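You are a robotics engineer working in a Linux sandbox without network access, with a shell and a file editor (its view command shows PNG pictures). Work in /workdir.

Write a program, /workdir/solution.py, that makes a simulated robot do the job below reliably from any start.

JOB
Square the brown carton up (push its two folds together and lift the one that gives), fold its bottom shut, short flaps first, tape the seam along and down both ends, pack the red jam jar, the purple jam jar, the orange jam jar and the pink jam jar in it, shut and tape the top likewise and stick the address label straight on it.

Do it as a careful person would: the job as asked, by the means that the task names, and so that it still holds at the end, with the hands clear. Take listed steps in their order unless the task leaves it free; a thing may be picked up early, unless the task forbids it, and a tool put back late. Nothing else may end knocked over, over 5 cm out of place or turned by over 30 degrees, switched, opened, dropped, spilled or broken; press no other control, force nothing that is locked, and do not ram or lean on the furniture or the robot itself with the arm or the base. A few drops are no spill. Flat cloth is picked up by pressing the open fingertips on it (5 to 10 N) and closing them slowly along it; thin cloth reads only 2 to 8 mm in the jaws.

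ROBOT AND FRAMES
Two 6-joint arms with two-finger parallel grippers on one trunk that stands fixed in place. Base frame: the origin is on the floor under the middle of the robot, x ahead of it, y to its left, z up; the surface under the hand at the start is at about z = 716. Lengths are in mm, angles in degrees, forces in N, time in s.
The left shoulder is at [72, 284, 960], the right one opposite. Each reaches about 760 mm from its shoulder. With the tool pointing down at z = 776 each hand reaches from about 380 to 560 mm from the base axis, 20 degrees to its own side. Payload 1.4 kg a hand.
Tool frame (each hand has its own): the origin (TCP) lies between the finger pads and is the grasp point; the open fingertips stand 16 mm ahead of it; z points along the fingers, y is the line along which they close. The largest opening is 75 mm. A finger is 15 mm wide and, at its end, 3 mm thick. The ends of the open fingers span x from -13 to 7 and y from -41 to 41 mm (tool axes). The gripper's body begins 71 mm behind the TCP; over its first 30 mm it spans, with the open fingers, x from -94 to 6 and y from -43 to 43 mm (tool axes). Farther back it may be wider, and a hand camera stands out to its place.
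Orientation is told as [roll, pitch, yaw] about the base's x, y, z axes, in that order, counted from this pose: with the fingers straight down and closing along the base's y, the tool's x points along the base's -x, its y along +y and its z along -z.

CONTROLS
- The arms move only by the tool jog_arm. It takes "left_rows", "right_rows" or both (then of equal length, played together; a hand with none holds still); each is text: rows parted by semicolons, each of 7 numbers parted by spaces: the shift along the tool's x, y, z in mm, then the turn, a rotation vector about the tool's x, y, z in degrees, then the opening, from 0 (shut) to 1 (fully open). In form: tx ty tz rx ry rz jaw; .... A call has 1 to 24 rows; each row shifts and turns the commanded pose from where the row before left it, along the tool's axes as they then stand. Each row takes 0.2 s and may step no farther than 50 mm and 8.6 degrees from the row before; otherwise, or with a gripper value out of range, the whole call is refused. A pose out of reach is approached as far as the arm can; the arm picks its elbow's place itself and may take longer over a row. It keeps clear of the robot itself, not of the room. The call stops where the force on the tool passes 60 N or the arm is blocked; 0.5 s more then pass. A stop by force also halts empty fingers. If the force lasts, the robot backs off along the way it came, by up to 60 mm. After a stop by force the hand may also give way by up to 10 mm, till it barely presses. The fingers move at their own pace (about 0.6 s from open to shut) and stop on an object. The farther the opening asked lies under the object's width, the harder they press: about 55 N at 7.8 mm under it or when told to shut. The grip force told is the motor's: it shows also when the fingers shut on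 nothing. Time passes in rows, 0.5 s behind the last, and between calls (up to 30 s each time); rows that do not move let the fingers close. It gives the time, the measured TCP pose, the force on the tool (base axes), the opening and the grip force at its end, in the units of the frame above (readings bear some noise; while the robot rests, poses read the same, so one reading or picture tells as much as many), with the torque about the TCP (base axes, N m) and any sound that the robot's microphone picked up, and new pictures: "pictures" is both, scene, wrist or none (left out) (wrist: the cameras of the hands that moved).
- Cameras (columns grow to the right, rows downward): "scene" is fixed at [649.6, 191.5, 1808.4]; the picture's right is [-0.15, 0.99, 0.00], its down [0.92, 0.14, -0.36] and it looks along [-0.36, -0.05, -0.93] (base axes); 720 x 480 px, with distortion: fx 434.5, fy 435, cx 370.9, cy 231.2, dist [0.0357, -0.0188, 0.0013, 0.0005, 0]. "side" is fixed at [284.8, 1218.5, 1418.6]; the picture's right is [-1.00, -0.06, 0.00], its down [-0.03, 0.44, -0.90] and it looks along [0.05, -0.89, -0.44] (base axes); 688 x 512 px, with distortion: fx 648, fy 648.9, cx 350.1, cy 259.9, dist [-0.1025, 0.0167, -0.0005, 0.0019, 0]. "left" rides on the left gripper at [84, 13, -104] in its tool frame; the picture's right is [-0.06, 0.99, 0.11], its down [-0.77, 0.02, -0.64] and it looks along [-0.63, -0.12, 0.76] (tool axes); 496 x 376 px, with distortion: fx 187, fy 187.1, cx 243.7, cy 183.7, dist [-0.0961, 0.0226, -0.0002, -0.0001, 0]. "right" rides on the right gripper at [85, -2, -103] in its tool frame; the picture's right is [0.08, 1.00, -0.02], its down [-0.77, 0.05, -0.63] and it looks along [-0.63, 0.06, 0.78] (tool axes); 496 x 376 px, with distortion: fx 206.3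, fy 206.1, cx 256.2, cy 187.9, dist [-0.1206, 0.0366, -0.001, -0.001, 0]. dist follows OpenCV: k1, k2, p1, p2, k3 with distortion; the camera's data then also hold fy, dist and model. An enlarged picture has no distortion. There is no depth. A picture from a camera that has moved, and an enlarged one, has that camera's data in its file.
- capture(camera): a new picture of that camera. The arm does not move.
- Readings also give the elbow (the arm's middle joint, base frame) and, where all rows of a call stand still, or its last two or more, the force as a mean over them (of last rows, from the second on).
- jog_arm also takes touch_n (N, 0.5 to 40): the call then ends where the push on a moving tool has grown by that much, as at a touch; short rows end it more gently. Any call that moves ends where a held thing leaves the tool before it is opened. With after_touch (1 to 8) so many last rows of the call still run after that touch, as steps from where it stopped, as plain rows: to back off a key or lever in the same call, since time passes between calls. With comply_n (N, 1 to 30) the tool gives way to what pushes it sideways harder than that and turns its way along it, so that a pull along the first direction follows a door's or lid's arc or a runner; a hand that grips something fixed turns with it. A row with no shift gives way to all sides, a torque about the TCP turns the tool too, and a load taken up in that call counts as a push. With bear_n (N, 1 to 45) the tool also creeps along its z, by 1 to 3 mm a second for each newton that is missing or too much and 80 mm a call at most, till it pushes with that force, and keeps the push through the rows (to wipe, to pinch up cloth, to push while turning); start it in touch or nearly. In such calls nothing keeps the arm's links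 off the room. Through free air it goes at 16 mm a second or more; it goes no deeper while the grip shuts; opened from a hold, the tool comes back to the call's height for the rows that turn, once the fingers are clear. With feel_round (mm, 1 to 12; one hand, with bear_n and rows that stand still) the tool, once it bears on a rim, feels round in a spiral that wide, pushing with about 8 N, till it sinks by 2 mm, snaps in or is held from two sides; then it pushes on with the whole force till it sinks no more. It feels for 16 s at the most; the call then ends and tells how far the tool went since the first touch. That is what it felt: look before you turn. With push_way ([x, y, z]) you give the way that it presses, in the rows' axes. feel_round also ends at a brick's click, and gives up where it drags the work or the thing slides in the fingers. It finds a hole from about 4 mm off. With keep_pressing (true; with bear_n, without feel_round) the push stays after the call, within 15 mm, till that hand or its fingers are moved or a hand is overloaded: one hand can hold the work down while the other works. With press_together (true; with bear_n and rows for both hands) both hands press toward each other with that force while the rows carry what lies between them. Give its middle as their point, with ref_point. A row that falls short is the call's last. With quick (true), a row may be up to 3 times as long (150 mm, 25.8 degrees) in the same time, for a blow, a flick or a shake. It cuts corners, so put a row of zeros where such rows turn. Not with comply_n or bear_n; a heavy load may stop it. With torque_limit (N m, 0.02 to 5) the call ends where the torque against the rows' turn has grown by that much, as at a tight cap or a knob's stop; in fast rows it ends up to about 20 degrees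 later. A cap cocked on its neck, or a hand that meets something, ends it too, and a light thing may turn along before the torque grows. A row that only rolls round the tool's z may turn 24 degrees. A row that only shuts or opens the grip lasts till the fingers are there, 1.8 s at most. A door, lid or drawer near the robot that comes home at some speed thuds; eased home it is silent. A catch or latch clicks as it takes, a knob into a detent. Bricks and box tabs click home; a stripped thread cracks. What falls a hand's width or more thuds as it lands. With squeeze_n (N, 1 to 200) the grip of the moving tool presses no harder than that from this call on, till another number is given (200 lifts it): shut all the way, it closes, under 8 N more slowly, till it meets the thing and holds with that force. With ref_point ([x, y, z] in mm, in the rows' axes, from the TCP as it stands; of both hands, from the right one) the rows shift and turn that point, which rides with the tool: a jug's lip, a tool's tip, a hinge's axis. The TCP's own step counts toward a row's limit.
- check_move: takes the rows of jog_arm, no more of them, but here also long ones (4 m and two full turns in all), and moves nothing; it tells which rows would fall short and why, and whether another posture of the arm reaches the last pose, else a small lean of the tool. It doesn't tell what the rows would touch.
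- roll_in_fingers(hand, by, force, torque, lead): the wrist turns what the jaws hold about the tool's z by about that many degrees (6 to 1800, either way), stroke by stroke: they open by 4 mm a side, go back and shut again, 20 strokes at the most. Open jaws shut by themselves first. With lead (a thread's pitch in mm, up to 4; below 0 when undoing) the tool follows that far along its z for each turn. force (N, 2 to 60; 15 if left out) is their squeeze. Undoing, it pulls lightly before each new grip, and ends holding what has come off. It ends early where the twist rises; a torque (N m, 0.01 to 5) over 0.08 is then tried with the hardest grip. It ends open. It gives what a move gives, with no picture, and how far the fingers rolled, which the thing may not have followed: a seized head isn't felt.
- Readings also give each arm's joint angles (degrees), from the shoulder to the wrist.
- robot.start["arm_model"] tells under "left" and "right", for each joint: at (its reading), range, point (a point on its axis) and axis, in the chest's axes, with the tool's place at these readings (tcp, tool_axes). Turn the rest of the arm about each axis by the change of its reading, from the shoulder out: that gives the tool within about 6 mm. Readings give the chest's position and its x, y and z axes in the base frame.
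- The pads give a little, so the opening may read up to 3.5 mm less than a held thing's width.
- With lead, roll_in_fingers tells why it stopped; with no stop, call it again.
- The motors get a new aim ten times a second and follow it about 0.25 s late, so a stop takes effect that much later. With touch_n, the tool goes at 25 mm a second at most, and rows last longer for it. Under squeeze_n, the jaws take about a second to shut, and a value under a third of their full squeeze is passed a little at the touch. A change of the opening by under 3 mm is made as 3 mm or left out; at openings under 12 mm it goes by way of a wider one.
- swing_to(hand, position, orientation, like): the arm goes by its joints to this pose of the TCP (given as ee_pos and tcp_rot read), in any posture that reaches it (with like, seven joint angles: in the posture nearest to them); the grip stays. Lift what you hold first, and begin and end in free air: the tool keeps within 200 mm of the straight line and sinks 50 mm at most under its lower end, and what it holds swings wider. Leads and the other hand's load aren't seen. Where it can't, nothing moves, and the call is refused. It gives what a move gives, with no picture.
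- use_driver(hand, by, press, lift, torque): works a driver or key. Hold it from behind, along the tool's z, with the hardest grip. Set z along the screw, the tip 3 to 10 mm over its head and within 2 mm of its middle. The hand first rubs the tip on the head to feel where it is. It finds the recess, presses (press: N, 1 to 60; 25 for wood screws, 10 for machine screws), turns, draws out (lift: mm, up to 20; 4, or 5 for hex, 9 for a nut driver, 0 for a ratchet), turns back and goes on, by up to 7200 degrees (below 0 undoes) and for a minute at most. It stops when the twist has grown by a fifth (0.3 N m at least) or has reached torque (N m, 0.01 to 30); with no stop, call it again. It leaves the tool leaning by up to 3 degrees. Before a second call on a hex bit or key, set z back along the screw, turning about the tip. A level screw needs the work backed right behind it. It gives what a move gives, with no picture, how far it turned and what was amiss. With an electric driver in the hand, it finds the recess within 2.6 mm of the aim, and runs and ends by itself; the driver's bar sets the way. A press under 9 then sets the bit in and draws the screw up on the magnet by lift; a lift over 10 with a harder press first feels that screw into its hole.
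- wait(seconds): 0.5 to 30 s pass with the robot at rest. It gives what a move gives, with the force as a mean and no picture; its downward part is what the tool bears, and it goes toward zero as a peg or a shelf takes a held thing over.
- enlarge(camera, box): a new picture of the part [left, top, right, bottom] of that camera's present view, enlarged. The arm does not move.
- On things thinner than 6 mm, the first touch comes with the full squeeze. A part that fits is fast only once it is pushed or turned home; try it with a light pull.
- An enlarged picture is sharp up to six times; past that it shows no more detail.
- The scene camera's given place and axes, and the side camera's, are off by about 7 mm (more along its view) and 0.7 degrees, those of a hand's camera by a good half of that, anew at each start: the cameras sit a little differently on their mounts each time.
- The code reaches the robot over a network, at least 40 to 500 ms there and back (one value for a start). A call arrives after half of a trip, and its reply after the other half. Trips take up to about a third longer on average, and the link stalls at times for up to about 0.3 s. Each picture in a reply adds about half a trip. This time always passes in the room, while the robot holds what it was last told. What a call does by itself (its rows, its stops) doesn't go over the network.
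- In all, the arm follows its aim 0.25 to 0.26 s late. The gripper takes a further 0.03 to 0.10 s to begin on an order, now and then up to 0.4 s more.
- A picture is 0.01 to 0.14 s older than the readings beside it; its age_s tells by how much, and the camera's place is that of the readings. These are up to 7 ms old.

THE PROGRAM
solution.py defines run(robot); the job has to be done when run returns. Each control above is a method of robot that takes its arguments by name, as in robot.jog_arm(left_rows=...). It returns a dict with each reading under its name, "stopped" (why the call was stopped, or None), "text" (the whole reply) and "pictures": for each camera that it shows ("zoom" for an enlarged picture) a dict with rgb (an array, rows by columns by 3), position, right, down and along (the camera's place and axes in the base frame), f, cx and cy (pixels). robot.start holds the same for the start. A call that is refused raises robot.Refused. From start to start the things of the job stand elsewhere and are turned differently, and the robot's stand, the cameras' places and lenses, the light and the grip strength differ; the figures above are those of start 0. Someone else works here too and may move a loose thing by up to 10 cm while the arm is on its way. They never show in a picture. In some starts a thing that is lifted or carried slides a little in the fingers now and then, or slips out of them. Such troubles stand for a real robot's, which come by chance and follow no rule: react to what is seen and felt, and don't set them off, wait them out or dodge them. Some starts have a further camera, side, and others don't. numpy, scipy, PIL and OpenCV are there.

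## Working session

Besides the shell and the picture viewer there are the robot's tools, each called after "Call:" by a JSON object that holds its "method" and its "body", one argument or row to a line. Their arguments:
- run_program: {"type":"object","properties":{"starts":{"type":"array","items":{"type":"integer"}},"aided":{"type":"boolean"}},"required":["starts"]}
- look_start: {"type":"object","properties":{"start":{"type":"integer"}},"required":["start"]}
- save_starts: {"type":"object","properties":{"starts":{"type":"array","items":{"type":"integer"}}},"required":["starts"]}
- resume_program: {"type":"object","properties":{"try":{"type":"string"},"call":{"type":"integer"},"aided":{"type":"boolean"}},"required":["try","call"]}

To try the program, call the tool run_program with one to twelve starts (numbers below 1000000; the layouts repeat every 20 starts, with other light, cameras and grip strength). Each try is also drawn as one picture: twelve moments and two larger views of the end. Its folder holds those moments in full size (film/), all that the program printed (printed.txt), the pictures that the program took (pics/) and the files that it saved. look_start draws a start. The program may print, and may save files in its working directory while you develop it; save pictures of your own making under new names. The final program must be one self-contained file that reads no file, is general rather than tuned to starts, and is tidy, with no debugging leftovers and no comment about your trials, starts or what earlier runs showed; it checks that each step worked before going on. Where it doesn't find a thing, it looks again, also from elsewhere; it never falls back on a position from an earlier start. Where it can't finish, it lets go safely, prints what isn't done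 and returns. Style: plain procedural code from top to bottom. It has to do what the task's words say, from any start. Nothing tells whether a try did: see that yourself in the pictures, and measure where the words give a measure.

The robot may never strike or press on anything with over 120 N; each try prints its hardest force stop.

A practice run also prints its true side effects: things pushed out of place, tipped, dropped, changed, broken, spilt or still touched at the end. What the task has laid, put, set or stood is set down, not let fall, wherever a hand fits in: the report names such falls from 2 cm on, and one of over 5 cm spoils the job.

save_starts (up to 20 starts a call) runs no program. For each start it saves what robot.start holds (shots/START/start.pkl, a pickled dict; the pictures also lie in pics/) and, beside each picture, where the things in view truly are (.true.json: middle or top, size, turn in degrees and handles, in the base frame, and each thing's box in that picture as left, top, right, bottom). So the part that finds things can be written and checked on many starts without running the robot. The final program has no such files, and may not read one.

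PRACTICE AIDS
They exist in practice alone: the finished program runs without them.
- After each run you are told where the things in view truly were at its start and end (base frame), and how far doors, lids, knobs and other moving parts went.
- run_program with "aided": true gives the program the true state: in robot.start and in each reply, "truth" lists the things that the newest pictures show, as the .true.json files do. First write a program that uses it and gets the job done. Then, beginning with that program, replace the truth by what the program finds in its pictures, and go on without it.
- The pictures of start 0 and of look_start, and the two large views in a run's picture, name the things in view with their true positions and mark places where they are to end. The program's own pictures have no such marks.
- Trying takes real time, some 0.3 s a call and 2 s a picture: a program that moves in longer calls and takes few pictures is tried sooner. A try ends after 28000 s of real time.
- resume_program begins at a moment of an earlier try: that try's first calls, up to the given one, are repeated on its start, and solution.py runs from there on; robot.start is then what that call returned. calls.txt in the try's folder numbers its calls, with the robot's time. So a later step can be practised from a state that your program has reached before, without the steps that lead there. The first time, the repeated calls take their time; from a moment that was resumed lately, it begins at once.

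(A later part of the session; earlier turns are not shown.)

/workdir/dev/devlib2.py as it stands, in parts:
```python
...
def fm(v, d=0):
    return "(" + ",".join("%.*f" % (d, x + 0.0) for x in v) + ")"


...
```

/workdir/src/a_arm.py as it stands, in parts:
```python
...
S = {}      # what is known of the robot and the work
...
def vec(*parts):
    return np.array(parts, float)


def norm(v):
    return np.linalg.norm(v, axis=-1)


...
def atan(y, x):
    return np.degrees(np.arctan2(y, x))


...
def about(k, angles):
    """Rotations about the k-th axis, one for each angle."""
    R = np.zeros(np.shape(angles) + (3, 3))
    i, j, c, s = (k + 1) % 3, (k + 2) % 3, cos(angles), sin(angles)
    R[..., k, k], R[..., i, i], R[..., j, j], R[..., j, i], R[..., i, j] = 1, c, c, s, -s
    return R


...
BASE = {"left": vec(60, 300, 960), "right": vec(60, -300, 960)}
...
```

```bash
cd /workdir && cat dev/f1.py dev/f2.py dev/f3.py dev/off.py; cat dev/e6.py; ls runs | tail -30
```

```text
exec(open('/workdir/dev/off.py').read())
wake(Fake(8)); S['table']=718.
def arc(a,r=150,v=-88): return vec(100+r*cos(a),v,r*sin(a))
def maps(P,xs,ys,azs,detail=False):
    out=[]
    for az in azs:
        G=table_grid(xs,ys); A=about(2,az(G) if callable(az) else az+0*G[...,0]); T=[]
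        for h,pt,R in P:
            q=joints(h,G+A@(pt-R@FINGERTIP),A@R)
            T+=[np.minimum(q-LOWEST-vec(0,0,10,0,10,0),HIGHEST-q-vec(0,0,0,0,10,0)).min(-1),box_gap(balls(h,q),*BEAM)/2]
        T=np.array(T)
        out.append(['az %s'%az]+[' '.join('%3d%s'%(max(m,-99),chr((97,65)[k%2]+k//2)) for m,k in zip(T.min(0)[i],T.argmin(0)[i])) for i in range(len(xs))])
    print('    ',list(map(int,ys)))
    for k in range(0,len(out),3):
      for i in range(len(xs)+1): print('%3s'%(xs[i-1] if i else ''),' | '.join(o[i].ljust(5*len(ys)-1)[:5*len(ys)] for o in out[k:k+3]))
if __name__=='__main__':
    P=[('right',vec(225,10,8),lean(-X,15,-Y+.3*X)),('left',vec(115,-135,2),lean(Y,42,-X)),('left',vec(115,-86,75),lean(Y,42,-X)),
       ('left',vec(78,-130,14),lean(Y,50,-X)),('right',vec(268,-88,2),lean(-X,15,-Y)),('right',arc(65),lean(-X,15,-Y)),
       ('left',vec(-10,-88,4),lean(Y,52,-X)),('right',arc(20,175),lean(-X,36,-Y+.5*X)),('right',arc(90,130),lean(-X,36,-Y+.5*X)),('right',arc(140,130),lean(-X,36,-Y+.5*X))]
    maps(P,np.arange(400,541,20),np.arange(-100,251,50),(-75,-85,-95,-105,-115,-125))
__name__='x'; exec(open('/workdir/dev/f1.py').read())
HL=axes(vec(.3,.68,-1),-X)
P=[('left',vec(75,25,11),lean(X,40,-Y-X),0,22),('right',vec(100,-135+37,8),lean(Y,10,X),1,0),('right',vec(100,-68+30,105),lean(Y,35,X),1,0),
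   ('left',vec(75,-108,4),HL,0,0),('right',vec(266,-100,2),lean(-X,15,-Y),0,0),('right',arc(65,150,-100),lean(-X,15,-Y),0,0),
   ('left',vec(-20,-108,4),HL,0,0),('right',arc(20,170,-30),lean(-X,36,-Y+.5*X),0,22),('right',arc(140,130,-30),lean(-X,36,-Y+.5*X),0,25)]
H=[(h,p-R@FINGERTIP,R,j,k) for h,p,R,j,k in P]
flat=grid(np.linspace(-100,250,12),np.linspace(-124,124,9),[4],[0]); flat=flat[(np.abs(flat[:,0]-75)>170)|(np.abs(flat[:,1])>120)]
over=np.array([(-103-t,v,t,0) for t in (30,58,80,106) for v in np.linspace(-120,120,9)])
G=grid(np.arange(420,540,8),np.arange(-90,240,8),np.arange(-110,-66,4))
for s in range(20):
    S.update(pickle.load(open(f'/workdir/out/lay{s}.pkl','rb')))
    o=[]
    for bulk,but in ((np.vstack([flat,over]),()),(flat,()),(np.vstack([flat,over]),('gun',))):
        l=leeway(G,bulk,H,but); o+=[fm(G[l.argmax()]),'%.0f'%l.max()]
    print(s,fm(S['carton'][[0,1,3]]),*o)
__name__='x'; exec(open('/workdir/dev/f1.py').read())
Rg=axes(vec(sin(8),0,-cos(8)),X); roller=Rg.T@(ROLLER-vec(-44,-17,-3))
def g(x,z,beta,c):
    gx,gy=-UP*sin(beta)-X*cos(beta),UP*cos(beta)-X*sin(beta); R=np.column_stack([gx,gy,np.cross(gx,gy)])@Rg
    return 'left',vec(x,0,z+c)-R@roller+R@FINGERTIP,R
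TAPE=[g(*k,c) for c in (124.5,50) for k in ((-130,80,82),(-125,5,82),(-20,62,76),(128,62,30),(128,-3,32),(115,-3,54))]
w=turn(UP,78)@X
FOLD=[k for c in (124.5,50) for k in (('left',vec(105,20,c+115),lean(-Y,28,Y)),('right',vec(-140,-12,c+110),lean(turn(UP,22)@X,45,-Y)),('left',vec(0,110,c+106),lean(-Y,38,-X)),
  ('right',vec(0,-20,c+55),lean(turn(UP,-25)@Y,38,-X)),('right',vec(30,0,c+55),lean(w,48,w)))]
FLIP=[k for part,z in ((0,160),(0.1,195),(1,195),(1,78)) for k in (('left',vec(0,78,z),turn(Y,85*part-30)@lean(-Y,47,-X)),('right',vec(0,-78,z),turn(Y,58*part-66)@lean(Y,45,-X)))]
class D:
    def __init__(s,d): s.d=d
    def __call__(s,G): return 30+.11*(G[...,1]+10)+s.d
    def __str__(s): return str(s.d)
if len(sys.argv)>1:
  for P in TAPE,FOLD,FLIP: maps(P,np.arange(360,481,20),np.arange(-120,161,40),(D(-10),D(0),D(10)))
import glob,sys,os
for _f in sorted(glob.glob('/workdir/src/[a-y]_*.py'))+['/workdir/dev/devlib2.py']: exec(compile(open(_f).read(),_f,'exec'))
os.makedirs('/tmp/w',exist_ok=True); os.chdir('/tmp/w'); os.system('rm -rf /tmp/w/my /tmp/w/log.txt /tmp/w/moves.pkl')
def read_pose(h): return vec(*S['reading'][h+'_ee_pos']),Rotation.from_euler('xyz',S['reading'][h+'_tcp_rot'],degrees=True).as_matrix()@DOWN_POSE
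def loads(f):
    with open(f,'rb') as fh:
        while True:
            try: yield pickle.load(fh)
            except EOFError: return
class Fake:
    Refused=Exception
    def __init__(s,n):
        s.start=pickle.load(open('/workdir/shots/%d/start.pkl'%n,'rb')); s.r=dict(s.start); S['reading']=s.r; s.p={h:read_pose(h) for h in HANDS}
    def capture(s,camera):
        pic=dict(s.start['pictures'][camera])
        if camera in HANDS:
            k=S['reading']; S['reading']=s.start; p0,R0=read_pose(camera); S['reading']=k; p,R=s.p[camera]; D=R@R0.T
            pic['position']=p+D@(pic['position']-p0)
            for k in ('right','down','along'): pic[k]=D@pic[k]
        return dict(s.r,pictures={camera:pic})
    def enlarge(s,camera,box): return dict(s.r,pictures={'zoom':s.start['pictures'][camera]})
    def wait(s,seconds): s.r['clock']+=seconds; return dict(s.r)
    def jog_arm(s,**k):
        for h in HANDS:
            if h+'_rows' not in k: continue
            rows=np.array([r.split() for r in k[h+'_rows'].split(';')],float); assert len(rows)<=24 and norm(rows[:,:3]).max()<=50 and norm(rows[:,3:6]).max()<=8.6,rows
            p,R=s.p[h]
            for r in rows: p,R=p+R@r[:3],R@from_rotvec(r[3:6])
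            s.p[h]=p,R; s.r[h+'_ee_pos']=list(p); s.r[h+'_tcp_rot']=list(Rotation.from_matrix(R@DOWN_POSE).as_euler('xyz',degrees=True)); s.r[h+'_finger_gap']=75*r[6]
        s.r['clock']+=len(rows)*.2+.8; s.r['text']='clock'
        return dict(s.r)
def tip(p,R,at=(0,0,16)): return p-R@vec(*at)
def frame():
    t=truth('brown carton'); u=vec(cos(t['yaw']),sin(t['yaw']),0)
    return vec(*t['centre'][:2],726),u,np.cross(UP,u)
def run(robot):
    robot=begin(robot,('019_start8',25))
    c,u,v=frame()
    RL=axes(-UP*cos(52)+v*sin(52),x=-u)
    RR=axes(-UP*cos(36)-u*sin(36),x=-v+u*.5)
    pl=c-u*10-v*88-UP*2; hinge=c+u*100
    def arc(a): return hinge+150*(u*cos(a)+UP*sin(a))
    move(robot,left=[(pose('left')[0]+UP*16,RL),(tip(pl,RL)+UP*8,RL),(tip(pl,RL)-UP*6,RL)],right=(tip(arc(23)+u*25-UP*12,RR),RR),step=12); show('in')
    move(robot,left=pushing('left',*pose('left'),-UP*22),step=15)
    def go(a):
        s=np.interp(a,[40,90],[0,1]); r=unit(arc(a)-hinge); n=np.cross(r,v)
        return pushing('right',tip(arc(a)-(1-s)*(UP*12+u*5)-s*r*20,RR),RR,-u*6*(1-s)+n*s*4)
    move(robot,right=[go(a) for a in range(23,121,8)],step=12); show('119')
    move(robot,right=[go(a) for a in range(111,78,-8)]+[(tip(arc(60)+u*70-UP*12,RR),RR)],step=12); show('rel')
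    move(robot,right=[go(a) for a in range(60,141,8)],step=12); show('140')
    snap(robot,'up','side',c+UP*70,300)
    robot.capture(camera='side')
    move(robot,right=[go(a) for a in range(132,78,-8)]+[(tip(arc(70)+u*70-UP*12,RR),RR)],step=12); show('rel')
    move(robot,right=[go(a) for a in range(76,141,8)],step=12); show('140')
    robot.wait(seconds=20)
    move(robot,right=[go(a) for a in range(132,78,-8)]+[(tip(arc(70)+u*70-UP*12,RR),RR)],step=12); show('rel')
    robot.wait(seconds=15); show('later')
049_start8
050_start8
051_start8
052_start8
053_start8
054_start8
055_start8
056_start8
057_start8
058_start0
058_start1
058_start2
058_start3
058_start4
058_start8
059_start10
059_start11
059_start12
059_start13
059_start5
059_start6
059_start7
059_start9
060_start14
060_start15
060_start16
060_start17
060_start18
060_start19
060_start8
```

View /workdir/start0/pics/000_scene.png

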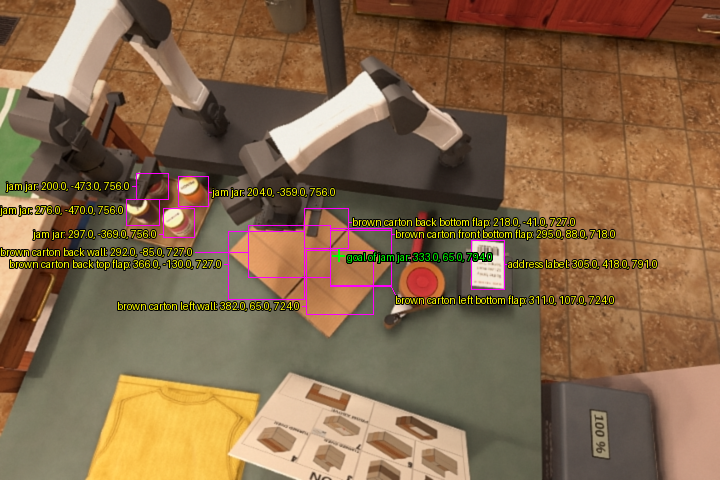

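```bash
cd /workdir && for r in 018 019 051 052; do echo "#### $r"; awk '/^def run/{f=1} f' runs/${r}_start8/solution.py; done; cat dev/e14.py dev/e15.py
```

```text
#### 018
def run(robot):
    robot=begin(robot)
    c=vec(490,56,726); u=vec(cos(-92),sin(-92),0); v=np.cross(UP,u)
    RL=axes(-UP*cos(42)+v*sin(42),x=-u)
    RR=axes(-UP*cos(15)-u*sin(15),x=-v+u*0.3)
    pl=c+u*115-v*140; pr=c+u*225+v*10
    swing(robot,left=(tip(pl+UP*60,RL),RL,0.0),right=(tip(pr+UP*60,RR),RR,0.0))
    move(robot,left=(tip(pl-UP*9,RL),RL),right=[(tip(pr,RR),RR),pushing('right',tip(pr+UP*3,RR),RR,-UP*20)],step=10)
    z0=pose('left')[0][2]; show('table')
    a=S['aim']['left'][0].copy(); a[2]=z0+4
    move(robot,left=[(a,),(a+v*32,)],step=4); show('against')
    p0=pose('left')[0]
    for a in range(10,61,10):
        d=UP*cos(a)+v*sin(a)
        move(robot,left=pushing('left',p0+76*(v*(1-cos(a))+UP*sin(a)),RL,v*4+d*3),step=5); show('arc %d'%a)
    snap(robot,'up','side',c+u*75-v*80,150)
    robot.capture(camera='side')
    move(robot,left=(pose('left')[0]-v*70-UP*10,RL),step=8); show('off')
    snap(robot,'off','side',c+u*75-v*80,150)
    robot.wait(seconds=10); show('later')
#### 019
def run(robot):
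    robot=begin(robot,('018_start8',12))
    c,u,v=frame()
    RL=axes(-UP*cos(50)+v*sin(50),x=-u)
    RR=axes(-UP*cos(15)-u*sin(15),x=-v)
    pl=c+u*78-v*88-UP*2; pr=c+u*268-v*88
    move(robot,left=[(tip(pl,RL)-RL[:,2]*60-UP*15,RL),(tip(pl,RL)+UP*8,RL),(tip(pl,RL)-UP*6,RL)],step=10); show('in')
    move(robot,left=pushing('left',*pose('left'),-UP*22),right=(pose('right')[0]+UP*30,RR),step=15); show('pressed')
    move(robot,right=[(tip(pr+UP*25,RR),RR),(tip(pr-UP*3,RR),),(tip(pr-u*30-UP*2,RR),)],step=10); show('touch')
    p0=pose('right')[0]
    for a in (2,8,16,24,35,50,65):
        move(robot,right=pushing('right',p0+150*(u*(cos(a)-1)+UP*(sin(a)-sin(2))),RR,-u*np.interp(a,[10,45],[11,6])+UP*np.interp(a,[2,14,40],[0,2,0])),step=6)
        show('arc %d'%(a))
    snap(robot,'up','side',c+u*75,300)
    robot.capture(camera='side')
    move(robot,right=(pose('right')[0]+u*70,RR))
    show('released')
#### 051
def run(robot):
    robot=begin(robot,('044_start8',155))
    rng=np.random.default_rng(1)
    for i in range(8):
        robot.capture(camera='scene')
        c,B=true_box('bottom')
        b=B[:,1]*np.sign(B[:,1]@vec(-.5,.8,0)); a=unit(np.cross(b,UP)); az=atan(a[1],a[0])
        n0=atan(B[:,2]@a,B[2,2]); k=round(n0/90)%4
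        com=c-12*B[:,2]
        e=rng.uniform(-8,8,3); e2=rng.uniform(-8,8,3); jaw=(0,0)[i//4]
        pivot=com-25*a+UP*8+e
        log=['k%d jaw%.1f e%s%s'%(k,jaw,fm((e@a,e[2])),fm((e2@a,e2[2])))]
        def tell(tag):
            if tag=='err': return e2
            c,B=true_box('bottom'); n=B[:,2]; bb=B[:,1]*np.sign(B[:,1]@b); aa=np.cross(bb,n)
            s='%s %.0f'%(tag[0],wrap(atan(n@a,n[2])-n0))
            if tag in('clamped','down'): s+=''.join(fm(np.array([aa,n]) @ (pose(h)[0] + 16 * pose(h)[1][:, 2] - c)) for h in HANDS)
            if tag in('turned',): s+=' tilt%.0f z%.0f F%.1f'%(math.degrees(math.asin(bb[2])),c[2],felt('right')@bb)
            if tag=='free': s+=fm(c)+'az%.0f'%(atan(bb[1],bb[0])-90)
            log.append(s)
        quarter_turn(robot,pivot,az,25+(103.5,62,103.5,112.5)[k],(425,-5,30),jaw,tell)
        print(DEV['n'],' | '.join(log))
        if abs(float(log[-1].split()[1].split('(')[0]))<45: break
#### 052
def run(robot):
    robot=begin(robot,('051_start8',169))
    robot.capture(camera='scene')
    c,B=true_box('top')
    shift_box(robot,c+UP*20,atan(B[1,0],B[0,0]),(420,-8,30))
    bshow('shifted','top')
    swing(robot,left=PARK['left'])
    robot.capture(camera='scene')
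    c,B=true_box('top')
    jars=[vec(*t['centre'][:2],t['foot_top_z'][1]) for t in DEV['truth'] if t['name']=='jam jar']
    for x,y in ((42,34),(-42,34),(42,-34),(-42,-34)):
        pack_jar(robot,jars.pop(0),jars,c,B,x,y)
    snap(robot,'end','scene',c,200)
def lshow(robot,tag,at=None):
    p,R=pose('left')
    snap(robot,tag,'side',p+R[:,2]*30 if at is None else at,140)
    t=truth('address label')
    if not t: robot.capture(camera='left'); t=truth('address label')
    print('[%d]'%DEV['n'],tag,fm(p),fm(felt('left')),gap('left'),t and (t['centre'],t['size'],t['yaw'],t['tilt'],t['foot_top_z']))
def run(robot):
    robot=begin(robot,('054_start8',275))
    c,A=vec(417,453,802),turn(UP,14)
    d=turn(UP,-35)@A[:,0]
    R=axes(d*cos(13)-UP*sin(13),y=-UP)
    p=c+A@vec(-52,22,0)
    swing(robot,left=tip('left',p-d*45+UP*40,R,.5,at=(0,0,0)))
    move(robot,left=tip('left',p-d*40,R,.5,at=(0,0,0)),step=10)
    move(robot,left=tip('left',p,R,.5,at=(0,0,0)),step=8)
    lshow(robot,'at'); snap(robot,'at','left')
    grip(robot,left=0)
    lshow(robot,'shut'); snap(robot,'shut','left')
    move(robot,left=tip('left',p+UP*20,R,0,at=(0,0,0)),step=5)
    lshow(robot,'up20')
    move(robot,left=tip('left',p+UP*60,R,0,at=(0,0,0)),step=5)
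    lshow(robot,'up60')
    move(robot,left=tip('left',p+UP*130,R,0,at=(0,0,0)),step=8)
    lshow(robot,'up130'); snap(robot,'up','left')
def lshow(robot,tag,at=None):
    p,R=pose('left')
    snap(robot,tag,'side',p+R[:,2]*30 if at is None else at,150)
    t=truth('address label')
    if not t: robot.capture(camera='left'); t=truth('address label')
    print('[%d]'%DEV['n'],tag,fm(p),fm(felt('left')),gap('left'),t and (t['centre'],t['yaw'],t['tilt'],t['foot_top_z']))
def run(robot):
    robot=begin(robot,('055_start8',290))
    c,A=vec(424,-7,827),turn(UP,30)
    a,b,_=A.T
    c=c+b*30
    d=turn(UP,-35)@A[:,0]
    R=axes(d*cos(22)-UP*sin(22),y=-UP)
    p=c+A@vec(-54,22,0)
    L=lambda q,j=0: tip('left',q,R,j,at=(0,0,0))
    swing(robot,left=L(p+UP*110+a*14),step=25)
    lshow(robot,'over',c)
    move(robot,left=L(p+UP*50+a*14),step=6)
    lshow(robot,'50',c)
    move(robot,left=L(p+UP*30+a*5),step=6)
    lshow(robot,'30',c)
    move(robot,left=L(p+UP*14),step=6)
    lshow(robot,'14',c)
    RR=lean(b,35,-a)
    T=lambda x,z,f=0,y=0: tip('right',c+A@vec(x,y,z),RR,0,-UP*f)
    swing(robot,right=T(35,60))
    move(robot,right=[T(35,0),T(35,0,6),T(5,0,6)],step=8)
    lshow(robot,'press',c)
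    grip(robot,left=0.15)
    lshow(robot,'open',c)
    move(robot,left=L(p+UP*18-d*45,.15),step=6)
    lshow(robot,'back',c)
    move(robot,left=L(p+UP*90-d*45+b*100,.15),step=20)
    move(robot,right=[T(-52,0,6),T(-52,60)],step=8)
    lshow(robot,'done',c)
    snap(robot,'done','right')
```

```bash
cd /workdir && ls runs/060_start8 runs/060_start8/state | head -80; cat runs/060_start8/calls.txt | tail -5; awk '/^def run/{f=1} f' runs/060_start8/solution.py; cat dev/m.py; cat dev/t5.py
```

```text
runs/060_start8:
calls.txt
film
film.png
log.txt
moves.pkl
pics
printed.txt
solution.py
state
views

runs/060_start8/state:
1.pkl
12.pkl
16.pkl
2.pkl
20.pkl
24.pkl
28.pkl
32.pkl
36.pkl
40.pkl
44.pkl
48.pkl
52.pkl
56.pkl
57.pkl
58.pkl
59.pkl
60.pkl
61.pkl
66.pkl
68.pkl
7.pkl
70.pkl
72.pkl
74.pkl
75.pkl
76.pkl
77.pkl
78.pkl
79.pkl
8.pkl
80.pkl
81.pkl
82.pkl
83.pkl
84.pkl
85.pkl
86.pkl
87.pkl
88.pkl
89.pkl
90.pkl
91.pkl
92.pkl
93.pkl
90 136.3 s jog_arm
91 140.1 s jog_arm
92 143.0 s jog_arm
93 146.4 s jog_arm
94 146.6 s capture
def run(robot):
    robot=begin(robot); wake(robot)
    get_to_know_arms(robot)
    v=overview(robot)
    T=DEV['truth']
    tc=true_carton()
    jars=np.array([t['centre'] for t in T if t['name']=='jam jar']); mid=jars.mean(axis=0)
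    g=lying(find_gun(robot,v),25)[0]; l=lying(find_label(robot,v),75)[0]
    print('carton err',fm(S['carton'][:4]-tc[:4],1),'fr',fm(S['friction']['left'],1),fm(S['friction']['right'],1))
    bare,S['on table']=find_table(v)
    look(robot,'scene',mid,140)
    look_down(robot,'right',mid); look_down(robot,'left',g); look_down(robot,'left',l)
    free=distance_inside(bare); P=table_grid(MAP_X,MAP_Y)
    S['things'].pop('low things')
    for hand in HANDS:
        overview(robot)
        r=norm((P-BASE[hand])[...,:2])
        score=np.where((r>330)&(r<440)&(P[...,0]>330)&(np.abs(P[...,1])<330),free,0)
        p=P.reshape(-1,3)[score.argmax()]
        if score.max()<45: print('no spot'); continue
        way=unit((p-BASE[hand])*(1,1,0)); R=lean(way,20,-way)
        swing(robot,**{hand:tip(hand,p+UP*220,R)})
        move(robot,**{hand:tip(hand,p+UP*20,R)})
        a=fingertip(hand)-p
        move(robot,**{hand:tip(hand,p,R,push=-UP*8)},step=6)
        print(hand,'hover',fm(a,1),'touch',fm(fingertip(hand)-p,1),'felt',fm(felt(hand),1))
        for st in (15,8,3):
            for d in (UP*60,UP*20,UP*60,UP*60+way*35,UP*60-way*10):
                move(robot,**{hand:tip(hand,p+d,R)},step=st)
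                log('lag',hand,st,fm(d),fm(S['sent'][hand]-motor_angles(hand),1),fm(fingertip(hand)-p-d,1))
        move(robot,**{hand:tip(hand,p+UP*220,R)})
    print('real',round(time.time()-DEV['t0']),S['reading']['clock'])
import sys,numpy as np
from PIL import Image,ImageDraw
# usage: m.py out cols width files...
out=sys.argv[1];cols=int(sys.argv[2]);w=int(sys.argv[3]);fs=sys.argv[4:]
ims=[Image.open(f).convert('RGB') for f in fs]
ims=[i.resize((w,int(i.height*w/i.width)),Image.LANCZOS) for i in ims]
h=max(i.height for i in ims);rows=(len(ims)+cols-1)//cols
M=Image.new('RGB',(w*cols,h*rows))
for k,i in enumerate(ims):
    ImageDraw.Draw(i).text((3,3),fs[k].split('/')[-1][:-4],fill=(255,255,0))
    M.paste(i,(k%cols*w,k//cols*h))
M.save(out)
exec(open('/workdir/dev/off.py').read())
def topview(boxes,bg=None):
    im=np.zeros((len(MAP_X),len(MAP_Y),3),np.uint8) if bg is None else np.nan_to_num(sample(bg['rgb'],project(bg,table_grid(MAP_X,MAP_Y)))).astype(np.uint8)
    im[np.abs(S['on table'])<5]=(255,255,0)
    for m,A,h in boxes:
        P=m+(np.array([(1,1,-1),(1,-1,-1),(-1,-1,-1),(-1,1,-1)])*h)@A.T
        cv2.polylines(im,[((P[:,:2]-(MAP_X[0],MAP_Y[0]))/CELL)[:,::-1].round().astype(np.int32)],True,(0,255,255))
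    return im[::-1,::-1]
ims=[]
for s in range(20):
    R=Fake(s); wake(R); DEV['keep']=False
    S.update(pickle.load(open(f'/workdir/out/cal{s}.pkl','rb'))); v=load_view(sorted(glob.glob(S['run']+'/*'))[0])
    look=lambda *a: v
    find_jars=lambda *a: [vec(*t['centre'][:2],t['foot_top_z'][1],t['size'][2]/2.8) for t in v['truth'] if t['name']=='jam jar']
    take_stock(R); S['scene']={k:x for k,x in v.items() if k!='hues'}; S['reading']={k:x for k,x in S['reading'].items() if k!='pictures'}
    pickle.dump(S,open(f'/workdir/out/lay{s}.pkl','wb'))
    print(s,[fm(np.r_[(m-A@(h*(1,0,1)))[:2],atan(A[1,0],A[0,0]),h[1]]) for m,A,h in S["things"]["placard"]],[fm(np.r_[(m+A@(h*(0,1,0)))[:2],atan(A[1,0],A[0,0])]) for m,A,h in S["things"]["bench"]],end="; ")
    ims.append(topview([b for k,bs in S['things'].items() for b in bs if k not in('jars','gun','feeder')],v))
Image.fromarray(np.vstack([np.hstack(ims[i:i+4]) for i in range(0,20,4)])).resize((1110,787)).save('/workdir/out/a.png')
```

```bash
cd /workdir && cat > /tmp/a.py <<'E'
exec(open('/workdir/dev/off.py').read())
for s in range(20):
    S.update(pickle.load(open(f'/workdir/out/lay{s}.pkl','rb')))
    g=S['gun']; h=g[:2]+(about(2,g[2])@vec(-44,-17,0))[:2]-BASE['left'][:2]
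    print(s,'C',fm(S['carton'][[0,1,3]]),'G',fm(g),'rel %.0f r %.0f'%(g[2]-atan(h[1],h[0]),norm(h)),'L',fm(S['label']),'T',fm(S['tray']),'P',*[fm(np.r_[(m-A@(h*(1,0,1)))[:2],atan(A[1,0],A[0,0])]) for m,A,h in S["things"]["placard"]])
E
python3 /tmp/a.py; time python3 dev/f2.py
```

```text
0 C (368,45,-121) G (326,261,-4) rel 9 r 227 L (303,418,3) T (256,-416,-6,196) P (642,192,-9)
1 C (469,-81,-97) G (476,178,-3) rel 18 r 396 L (539,337,21) T (420,-452,-24,188) P (794,44,3)
2 C (497,113,-115) G (529,320,-0) rel -1 r 425 L (544,506,-25) T (424,-308,-33,196) P (806,254,-20)
3 C (339,14,-114) G (347,213,-2) rel 20 r 263 L (367,366,-13) T (276,-408,-15,196) P (642,154,-16)
4 C (323,46,-90) G (373,246,3) rel 19 r 280 L (431,411,-6) T (276,-384,-6,180) P (680,196,-9)
5 C (459,176,-98) G (459,368,1) rel -7 r 359 L (461,517,1) T (528,-212,27,188) P (724,300,1)
6 C (403,58,-77) G (466,324,4) rel 4 r 363 L (501,516,-15) T (488,-296,9,188) P (750,266,4)
7 C (424,-53,-115) G (455,195,-5) rel 13 r 369 L (479,345,-14) T (372,-460,-3,188) P (742,90,5)
8 C (490,57,-92) G (458,306,-5) rel -4 r 353 L (415,452,14) T (472,-368,-21,188) P (712,276,-3)
9 C (432,83,-81) G (477,274,6) rel 13 r 378 L (484,435,19) T (552,-300,-12,204) P (782,268,-6)
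10 C (359,188,-88) G (390,392,2) rel -13 r 296 L (368,557,39) T (408,-192,42,180) P (718,394,-12)
11 C (348,8,-93) G (368,205,-20) rel -0 r 277 L (374,346,-3) T (352,-480,30,188) P (620,100,-2)
12 C (438,-87,-86) G (474,164,-3) rel 19 r 399 L (443,337,-8) T (396,-480,-3,188) P (760,90,-6)
13 C (337,91,-99) G (351,285,0) rel 8 r 249 L (363,433,7) T (404,-308,24,204) P (630,266,-16)
14 C (450,-1,-76) G (477,208,15) rel 33 r 398 L (542,397,-30) T (444,-424,18,204) P (760,120,-2)
15 C (505,59,-69) G (488,294,-2) rel 2 r 384 L (539,456,-5) T (552,-348,-12,188) P (784,236,-14)
16 C (425,0,-97) G (469,214,5) rel 21 r 382 L (551,402,-19) T (484,-424,-42,180) P (800,176,2)
17 C (413,-34,-88) G (424,188,2) rel 25 r 346 L (364,360,-24) T (480,-440,9,204) P (724,120,9)
18 C (427,99,-111) G (421,279,2) rel 9 r 320 L (492,430,31) T (440,-300,24,196) P (716,192,1)
19 C (441,155,-85) G (483,379,-6) rel -16 r 383 L (444,558,-1) T (456,-240,27,196) P (814,304,12)
0 (368,45,-121) (452,-34,-74) 31 (452,-26,-74) 32 (452,-26,-74) 32
1 (469,-81,-97) (468,-50,-106) 10 (468,-10,-102) 27 (476,14,-94) 43
2 (497,113,-115) (492,102,-110) 16 (492,134,-106) 26 (492,134,-106) 26
3 (339,14,-114) (452,-82,-74) 10 (444,14,-98) 18 (452,70,-98) 23
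4 (323,46,-90) (492,-26,-82) 31 (468,30,-90) 41 (468,30,-90) 41
5 (459,176,-98) (484,158,-90) 4 (476,174,-86) 16 (476,174,-86) 16
6 (403,58,-77) (444,94,-98) 18 (508,118,-94) 30 (516,110,-102) 31
7 (424,-53,-115) (460,-50,-102) 16 (468,-18,-98) 38 (476,6,-94) 43
8 (490,57,-92) (468,46,-102) 27 (492,86,-90) 36 (492,86,-90) 37
9 (432,83,-81) (460,70,-90) 3 (500,94,-98) 24 (516,102,-102) 32
10 (359,188,-88) (508,166,-74) 3 (452,190,-102) 11 (452,190,-102) 11
11 (348,8,-93) (476,-90,-78) 10 (444,-50,-74) 22 (452,-10,-90) 33
12 (438,-87,-86) (460,-74,-102) 11 (460,-50,-94) 30 (484,22,-90) 42
13 (337,91,-99) (436,78,-98) 0 (436,102,-98) 5 (452,158,-98) 9
14 (450,-1,-76) (468,-26,-98) 17 (468,-10,-98) 29 (484,38,-90) 41
15 (505,59,-69) (484,46,-102) 27 (500,78,-90) 39 (500,78,-90) 39
16 (425,0,-97) (452,-26,-94) 21 (468,6,-94) 31 (484,46,-90) 41
17 (413,-34,-88) (444,-50,-98) 13 (460,-10,-98) 29 (476,14,-94) 42
18 (427,99,-111) (436,86,-98) 0 (484,94,-98) 16 (500,118,-102) 30
19 (441,155,-85) (428,158,-90) 7 (492,166,-102) 17 (492,166,-102) 17
real	4m1.194s
user	3m56.428s
sys	0m1.027s
```

View /workdir/runs/052_start8/film.png

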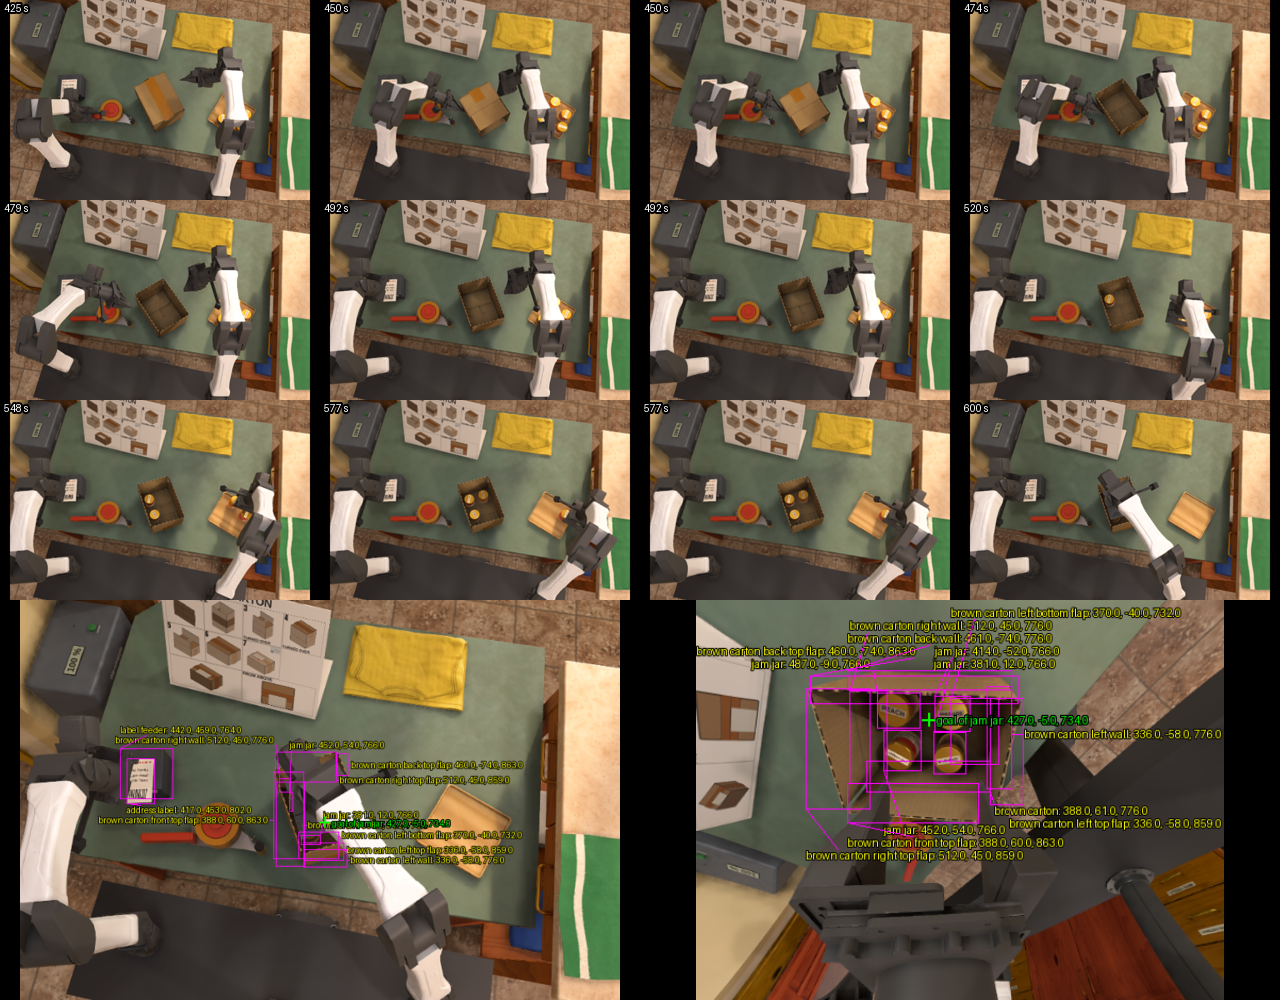

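```bash
cd /workdir && cut -c1-170 runs/018_start8/printed.txt | head -14;  cut -c1-170 runs/019_start8/printed.txt | head -14; cut -c1-170 runs/020_start8/printed.txt | head -12; grep -l "trued" runs/*/printed.txt; grep -h -E "pinched|turned|free|squeezed|trued" runs/0[23]*/printed.txt | cut -c1-170 | head -24
```

```text
[2 7s/8s] table | bw=178 rw=2 C[490, 56, 732] y-92 t2 L(346,-54,720) F(1,0,-1) g0 R(493,-171,734) F(0,1,-22) g0
[3 10s/13s] against | bw=178 rw=2 C[490, 56, 732] y-92 t2 L(368,-56,722) F(3,-0,-2) g0 R(493,-171,734) F(0,1,-22) g0
[4 12s/17s] arc 10 | bbf=-8.7 bw=178 rw=2 C[491, 56, 732] y-92 t2 L(371,-56,735) F(4,-0,3) g0 R(493,-170,734) F(0,1,-22) g0
[5 14s/19s] arc 20 | bbf=-15.6 bw=178 lw=2 rw=2 C[500, 57, 732] y-94 t2 L(377,-52,744) F(2,-1,5) g0 R(494,-169,734) F(0,1,-22) g0
[6 15s/21s] arc 30 | bbf=-24.9 bw=178 lw=2 rw=2 C[504, 57, 732] y-95 t2 L(383,-50,756) F(2,-1,5) g0 R(494,-169,734) F(0,1,-22) g0
[7 16s/23s] arc 40 | bbf=-38 bw=178 lw=2 rw=2 C[504, 57, 732] y-95 t2 L(392,-51,770) F(3,-1,3) g0 R(494,-169,734) F(0,1,-22) g0
[8 17s/25s] arc 50 | bbf=-49.1 bw=178 lw=2 rw=2 C[505, 57, 732] y-95 t2 L(402,-52,781) F(4,-1,3) g0 R(494,-169,734) F(0,1,-22) g0
[9 19s/27s] arc 60 | bbf=-60.2 bw=178 lw=2 rw=2 C[505, 57, 732] y-95 t2 L(415,-53,789) F(3,-1,2) g0 R(494,-169,734) F(0,1,-22) g0
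[12 22s/34s] off | bbf=-28.5 bw=178 rw=2 C[505, 57, 732] y-95 t2 L(346,-51,779) F(-1,-0,0) g0 R(494,-169,734) F(0,1,-22) g0
[14 22s/47s] later | bbf=-28.5 bw=178 rw=2 C[505, 57, 732] y-95 t2 L(346,-51,779) F(-1,-0,0) g0 R(494,-169,734) F(0,1,-22) g0
[13 26s/33s] in | bbf=-28.5 bw=178 lw=2 rw=2 C[505, 57, 732] y-95 t2 L(409,-13,720) F(2,-0,-1) g0 R(494,-169,734) F(0,1,-22) g0
[14 28s/37s] pressed | bbf=-28.5 bw=178 lw=2 rw=2 C[505, 58, 728] y-95 t0 L(405,-8,714) F(0,-0,-21) g0 R(492,-166,760) F(-0,-1,2) g0
[15 32s/43s] touch | bbf=-27.9 bw=178 lw=2 rw=2 C[505, 58, 728] y-95 t0 L(405,-8,714) F(0,0,-21) g0 R(395,-184,729) F(0,4,-4) g0
[16 35s/46s] arc 2 | bbf=-26.9 bw=177.8 lw=2.2 rw=2.2 C[505, 58, 728] y-95 t0 L(405,-8,714) F(-0,0,-21) g0 R(395,-179,730) F(1,10,-0) g0
[17 36s/49s] arc 8 | bbf=-26.9 bw=172 lw=8 rw=8 C[505, 58, 728] y-95 t0 L(405,-8,714) F(-0,0,-21) g0 R(395,-178,745) F(1,10,1) g0
[18 38s/51s] arc 16 | bbf=-26.9 rbf=1.8 bw=162.9 lw=17.1 rw=17.1 C[505, 58, 728] y-95 t0 L(405,-8,714) F(-0,0,-21) g0 R(396,-174,768) F(1,9,1) g0
[19 39s/53s] arc 24 | bbf=-26.9 rbf=3.1 bw=155.1 lw=24.9 rw=24.9 C[505, 58, 729] y-95 t1 L(405,-8,714) F(-0,0,-21) g0 R(396,-166,788) F(1,9,-0) g0
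[20 40s/56s] arc 35 | bbf=-26.9 bw=142.4 lw=37.6 rw=37.6 C[505, 58, 729] y-95 t1 L(405,-8,714) F(-0,0,-21) g0 R(397,-152,813) F(1,7,-1) g0
[21 42s/59s] arc 50 | bbf=-26.9 rbf=-3.7 bw=127.5 lw=52.5 rw=52.5 C[504, 62, 729] y-95 t1 L(405,-8,715) F(1,0,-21) g0 R(400,-127,839) F(1,5,0) g0
[22 44s/62s] arc 65 | bbf=-26.9 rbf=-10.7 bw=109 lw=71 rw=71 C[503, 66, 729] y-94 t1 L(405,-5,715) F(0,-0,-21) g0 R(406,-90,861) F(0,5,0) g0
[25 46s/68s] released | bbf=-27.4 rbf=-1.2 bw=156.9 lw=23.1 rw=23.1 C[503, 66, 728] y-94 t0 L(405,-5,715) F(0,-0,-21) g0 R(401,-159,860) F(-0,-0,1) g0
[26 52s/50s] in | bbf=-27.4 rbf=-1.2 bw=157.4 lw=22.6 rw=22.6 C[504, 71, 728] y-98 t0 L(415,83,719) F(2,-0,-1) g0 R(485,-194,775) F(-0,0,-0) g0
[29 61s/66s] 119 | bbf=-27.4 rbf=-1.2 bw=55 rw=125 C[503, 72, 728] y-97 t0 L(408,87,713) F(2,1,-21) g0 R(499,39,841) F(-0,1,-1) g0
[30 66s/74s] rel | bbf=-27.4 rbf=-1.2 bw=116.7 lw=63.3 rw=63.3 C[503, 72, 728] y-97 t0 L(408,87,713) F(2,1,-21) g0 R(486,-176,843) F(-0,-1,1) g0
[32 73s/85s] 140 | bbf=-27.4 rbf=-1.2 bw=45 rw=135 C[503, 72, 728] y-97 t0 L(408,87,713) F(1,1,-21) g0 R(500,62,830) F(2,7,-8) g0
[36 81s/97s] rel | bbf=-27.4 rbf=-1.2 bw=95.7 lw=84.3 rw=84.3 C[503, 72, 728] y-97 t0 L(408,87,713) F(2,1,-21) g0 R(488,-152,854) F(-0,-1,0) g0
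[38 87s/107s] 140 | bbf=-27.4 rbf=-1.2 bw=45 rw=135 C[503, 72, 728] y-97 t0 L(409,87,713) F(2,1,-21) g0 R(500,63,830) F(2,7,-8) g0
[41 114s/143s] rel | bbf=-27.4 rbf=-1.2 bw=87.7 lw=92.3 rw=92.3 C[503, 73, 728] y-97 t0 L(409,87,714) F(2,1,-21) g0 R(488,-152,853) F(0,-1,1) g0
[42 114s/162s] later | bbf=-27.4 rbf=-1.2 bw=87.7 lw=92.3 rw=92.3 C[503, 73, 728] y-97 t0 L(409,87,714) F(2,1,-21) g0 R(488,-152,853) F(0,-1,1) g0
runs/037_start8/printed.txt
runs/038_start8/printed.txt
[6] turned gun (465,280,755) y52 t0 in hand c(-61,12,6) h(32,1,-10) gap 52.9 (-1,0,1) []
[47 131s/114s] pinched | bbf=-27.4 rbf=1.1 bw=92.1 lw=87.9 rw=87.9 C[498, 84, 728] y-99 t0 L(334,382,963) F(-0,-0,1) g0 R(385,-8,815) F(0,0,-1) g3
[48 136s/123s] turned | bbf=-27.4 rbf=-4.4 bw=105.2 lw=74.8 rw=74.8 C[358, 133, 860] y-144 t91 L(334,382,963) F(-0,-0,1) g0 R(319,-18,975) F(1,1,1) g3
[51 141s/129s] free | bbf=-27.4 bw=105.3 rw=74.7 C[363, 138, 850] y-145 t90 L(334,382,963) F(-0,-0,1) g0 R(344,-76,984) F(-0,0,-0) g45
[50 203s/208s] pinched box(496,83,805) az81 t90 | bbf=-27 bw=92 lw=88 rw=88  L(333,382,963) F(-0,-0,1) g0 R(385,-8,815) F(1,0,-1) g3
[51 208s/217s] turned box(388,70,852) az39 t1 | bbf=-27 bw=108 lw=72 rw=72  L(333,382,963) F(-0,-0,1) g0 R(320,-16,959) F(0,1,0) g3
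[54 212s/223s] free box(387,73,850) az39 t0 | bbf=-27 bw=108 rw=72  L(333,382,963) F(-0,-0,1) g0 R(344,-76,984) F(-0,1,-0) g45
[50 203s/163s] pinched box(497,82,805) az81 t90 | bbf=-27 bw=92 lw=88 rw=88  L(333,382,963) F(-0,-0,1) g0 R(385,-8,815) F(1,0,-1) g3
[51 208s/172s] turned box(414,36,852) az37 t1 | bbf=-27 bw=106 lw=74 rw=74  L(333,382,963) F(-0,-0,1) g0 R(345,-46,961) F(0,1,-0) g3
[55 212s/180s] free box(412,2,850) az41 t0 | bbf=-27 bw=104 lw=76 rw=76  L(333,382,963) F(-0,-0,1) g0 R(364,-75,983) F(-1,-1,2) g45
[50 203s/13s] pinched box(497,83,805) az81 t90 | bbf=-27 bw=92 lw=88 rw=88  L(333,382,963) F(-0,-0,1) g0 R(385,-8,815) F(1,0,-1) g3
[51 208s/23s] turned box(426,4,852) az34 t1 | bbf=-27 bw=109 lw=71 rw=71  L(333,382,963) F(-0,-0,1) g0 R(352,-75,961) F(0,1,-0) g3
[54 212s/29s] free box(424,5,850) az34 t0 | bbf=-27 bw=109 rw=71  L(333,382,963) F(-0,-0,1) g0 R(368,-130,989) F(-0,-0,-0) g45
[57 218s/8s] squeezed box(426,4,851) az39 t0 | bbf=-27 lbf=9 rbf=9 bw=72 lw=108 rw=108  L(442,64,946) F(-2,-2,1) g75 R(379,-75,942) F(0,1,0) g0
[58 221s/11s] trued box(424,-3,850) az39 t0 | bbf=-27 bw=81 lw=99 rw=99  L(494,96,1006) F(-1,0,-0) g75 R(320,-110,1003) F(-2,-1,2) g0
[57 218s/7s] squeezed box(427,2,851) az38 t0 | bbf=-27 lbf=7 rbf=7 bw=82 lw=98 rw=98  L(448,67,947) F(-1,-1,1) g75 R(370,-77,943) F(-0,1,1) g0
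[58 220s/10s] trued box(428,1,850) az37 t0 | bbf=-27 bw=82 lw=98 rw=98  L(494,96,1006) F(-1,0,-0) g75 R(320,-110,1003) F(-2,-1,2) g0
```

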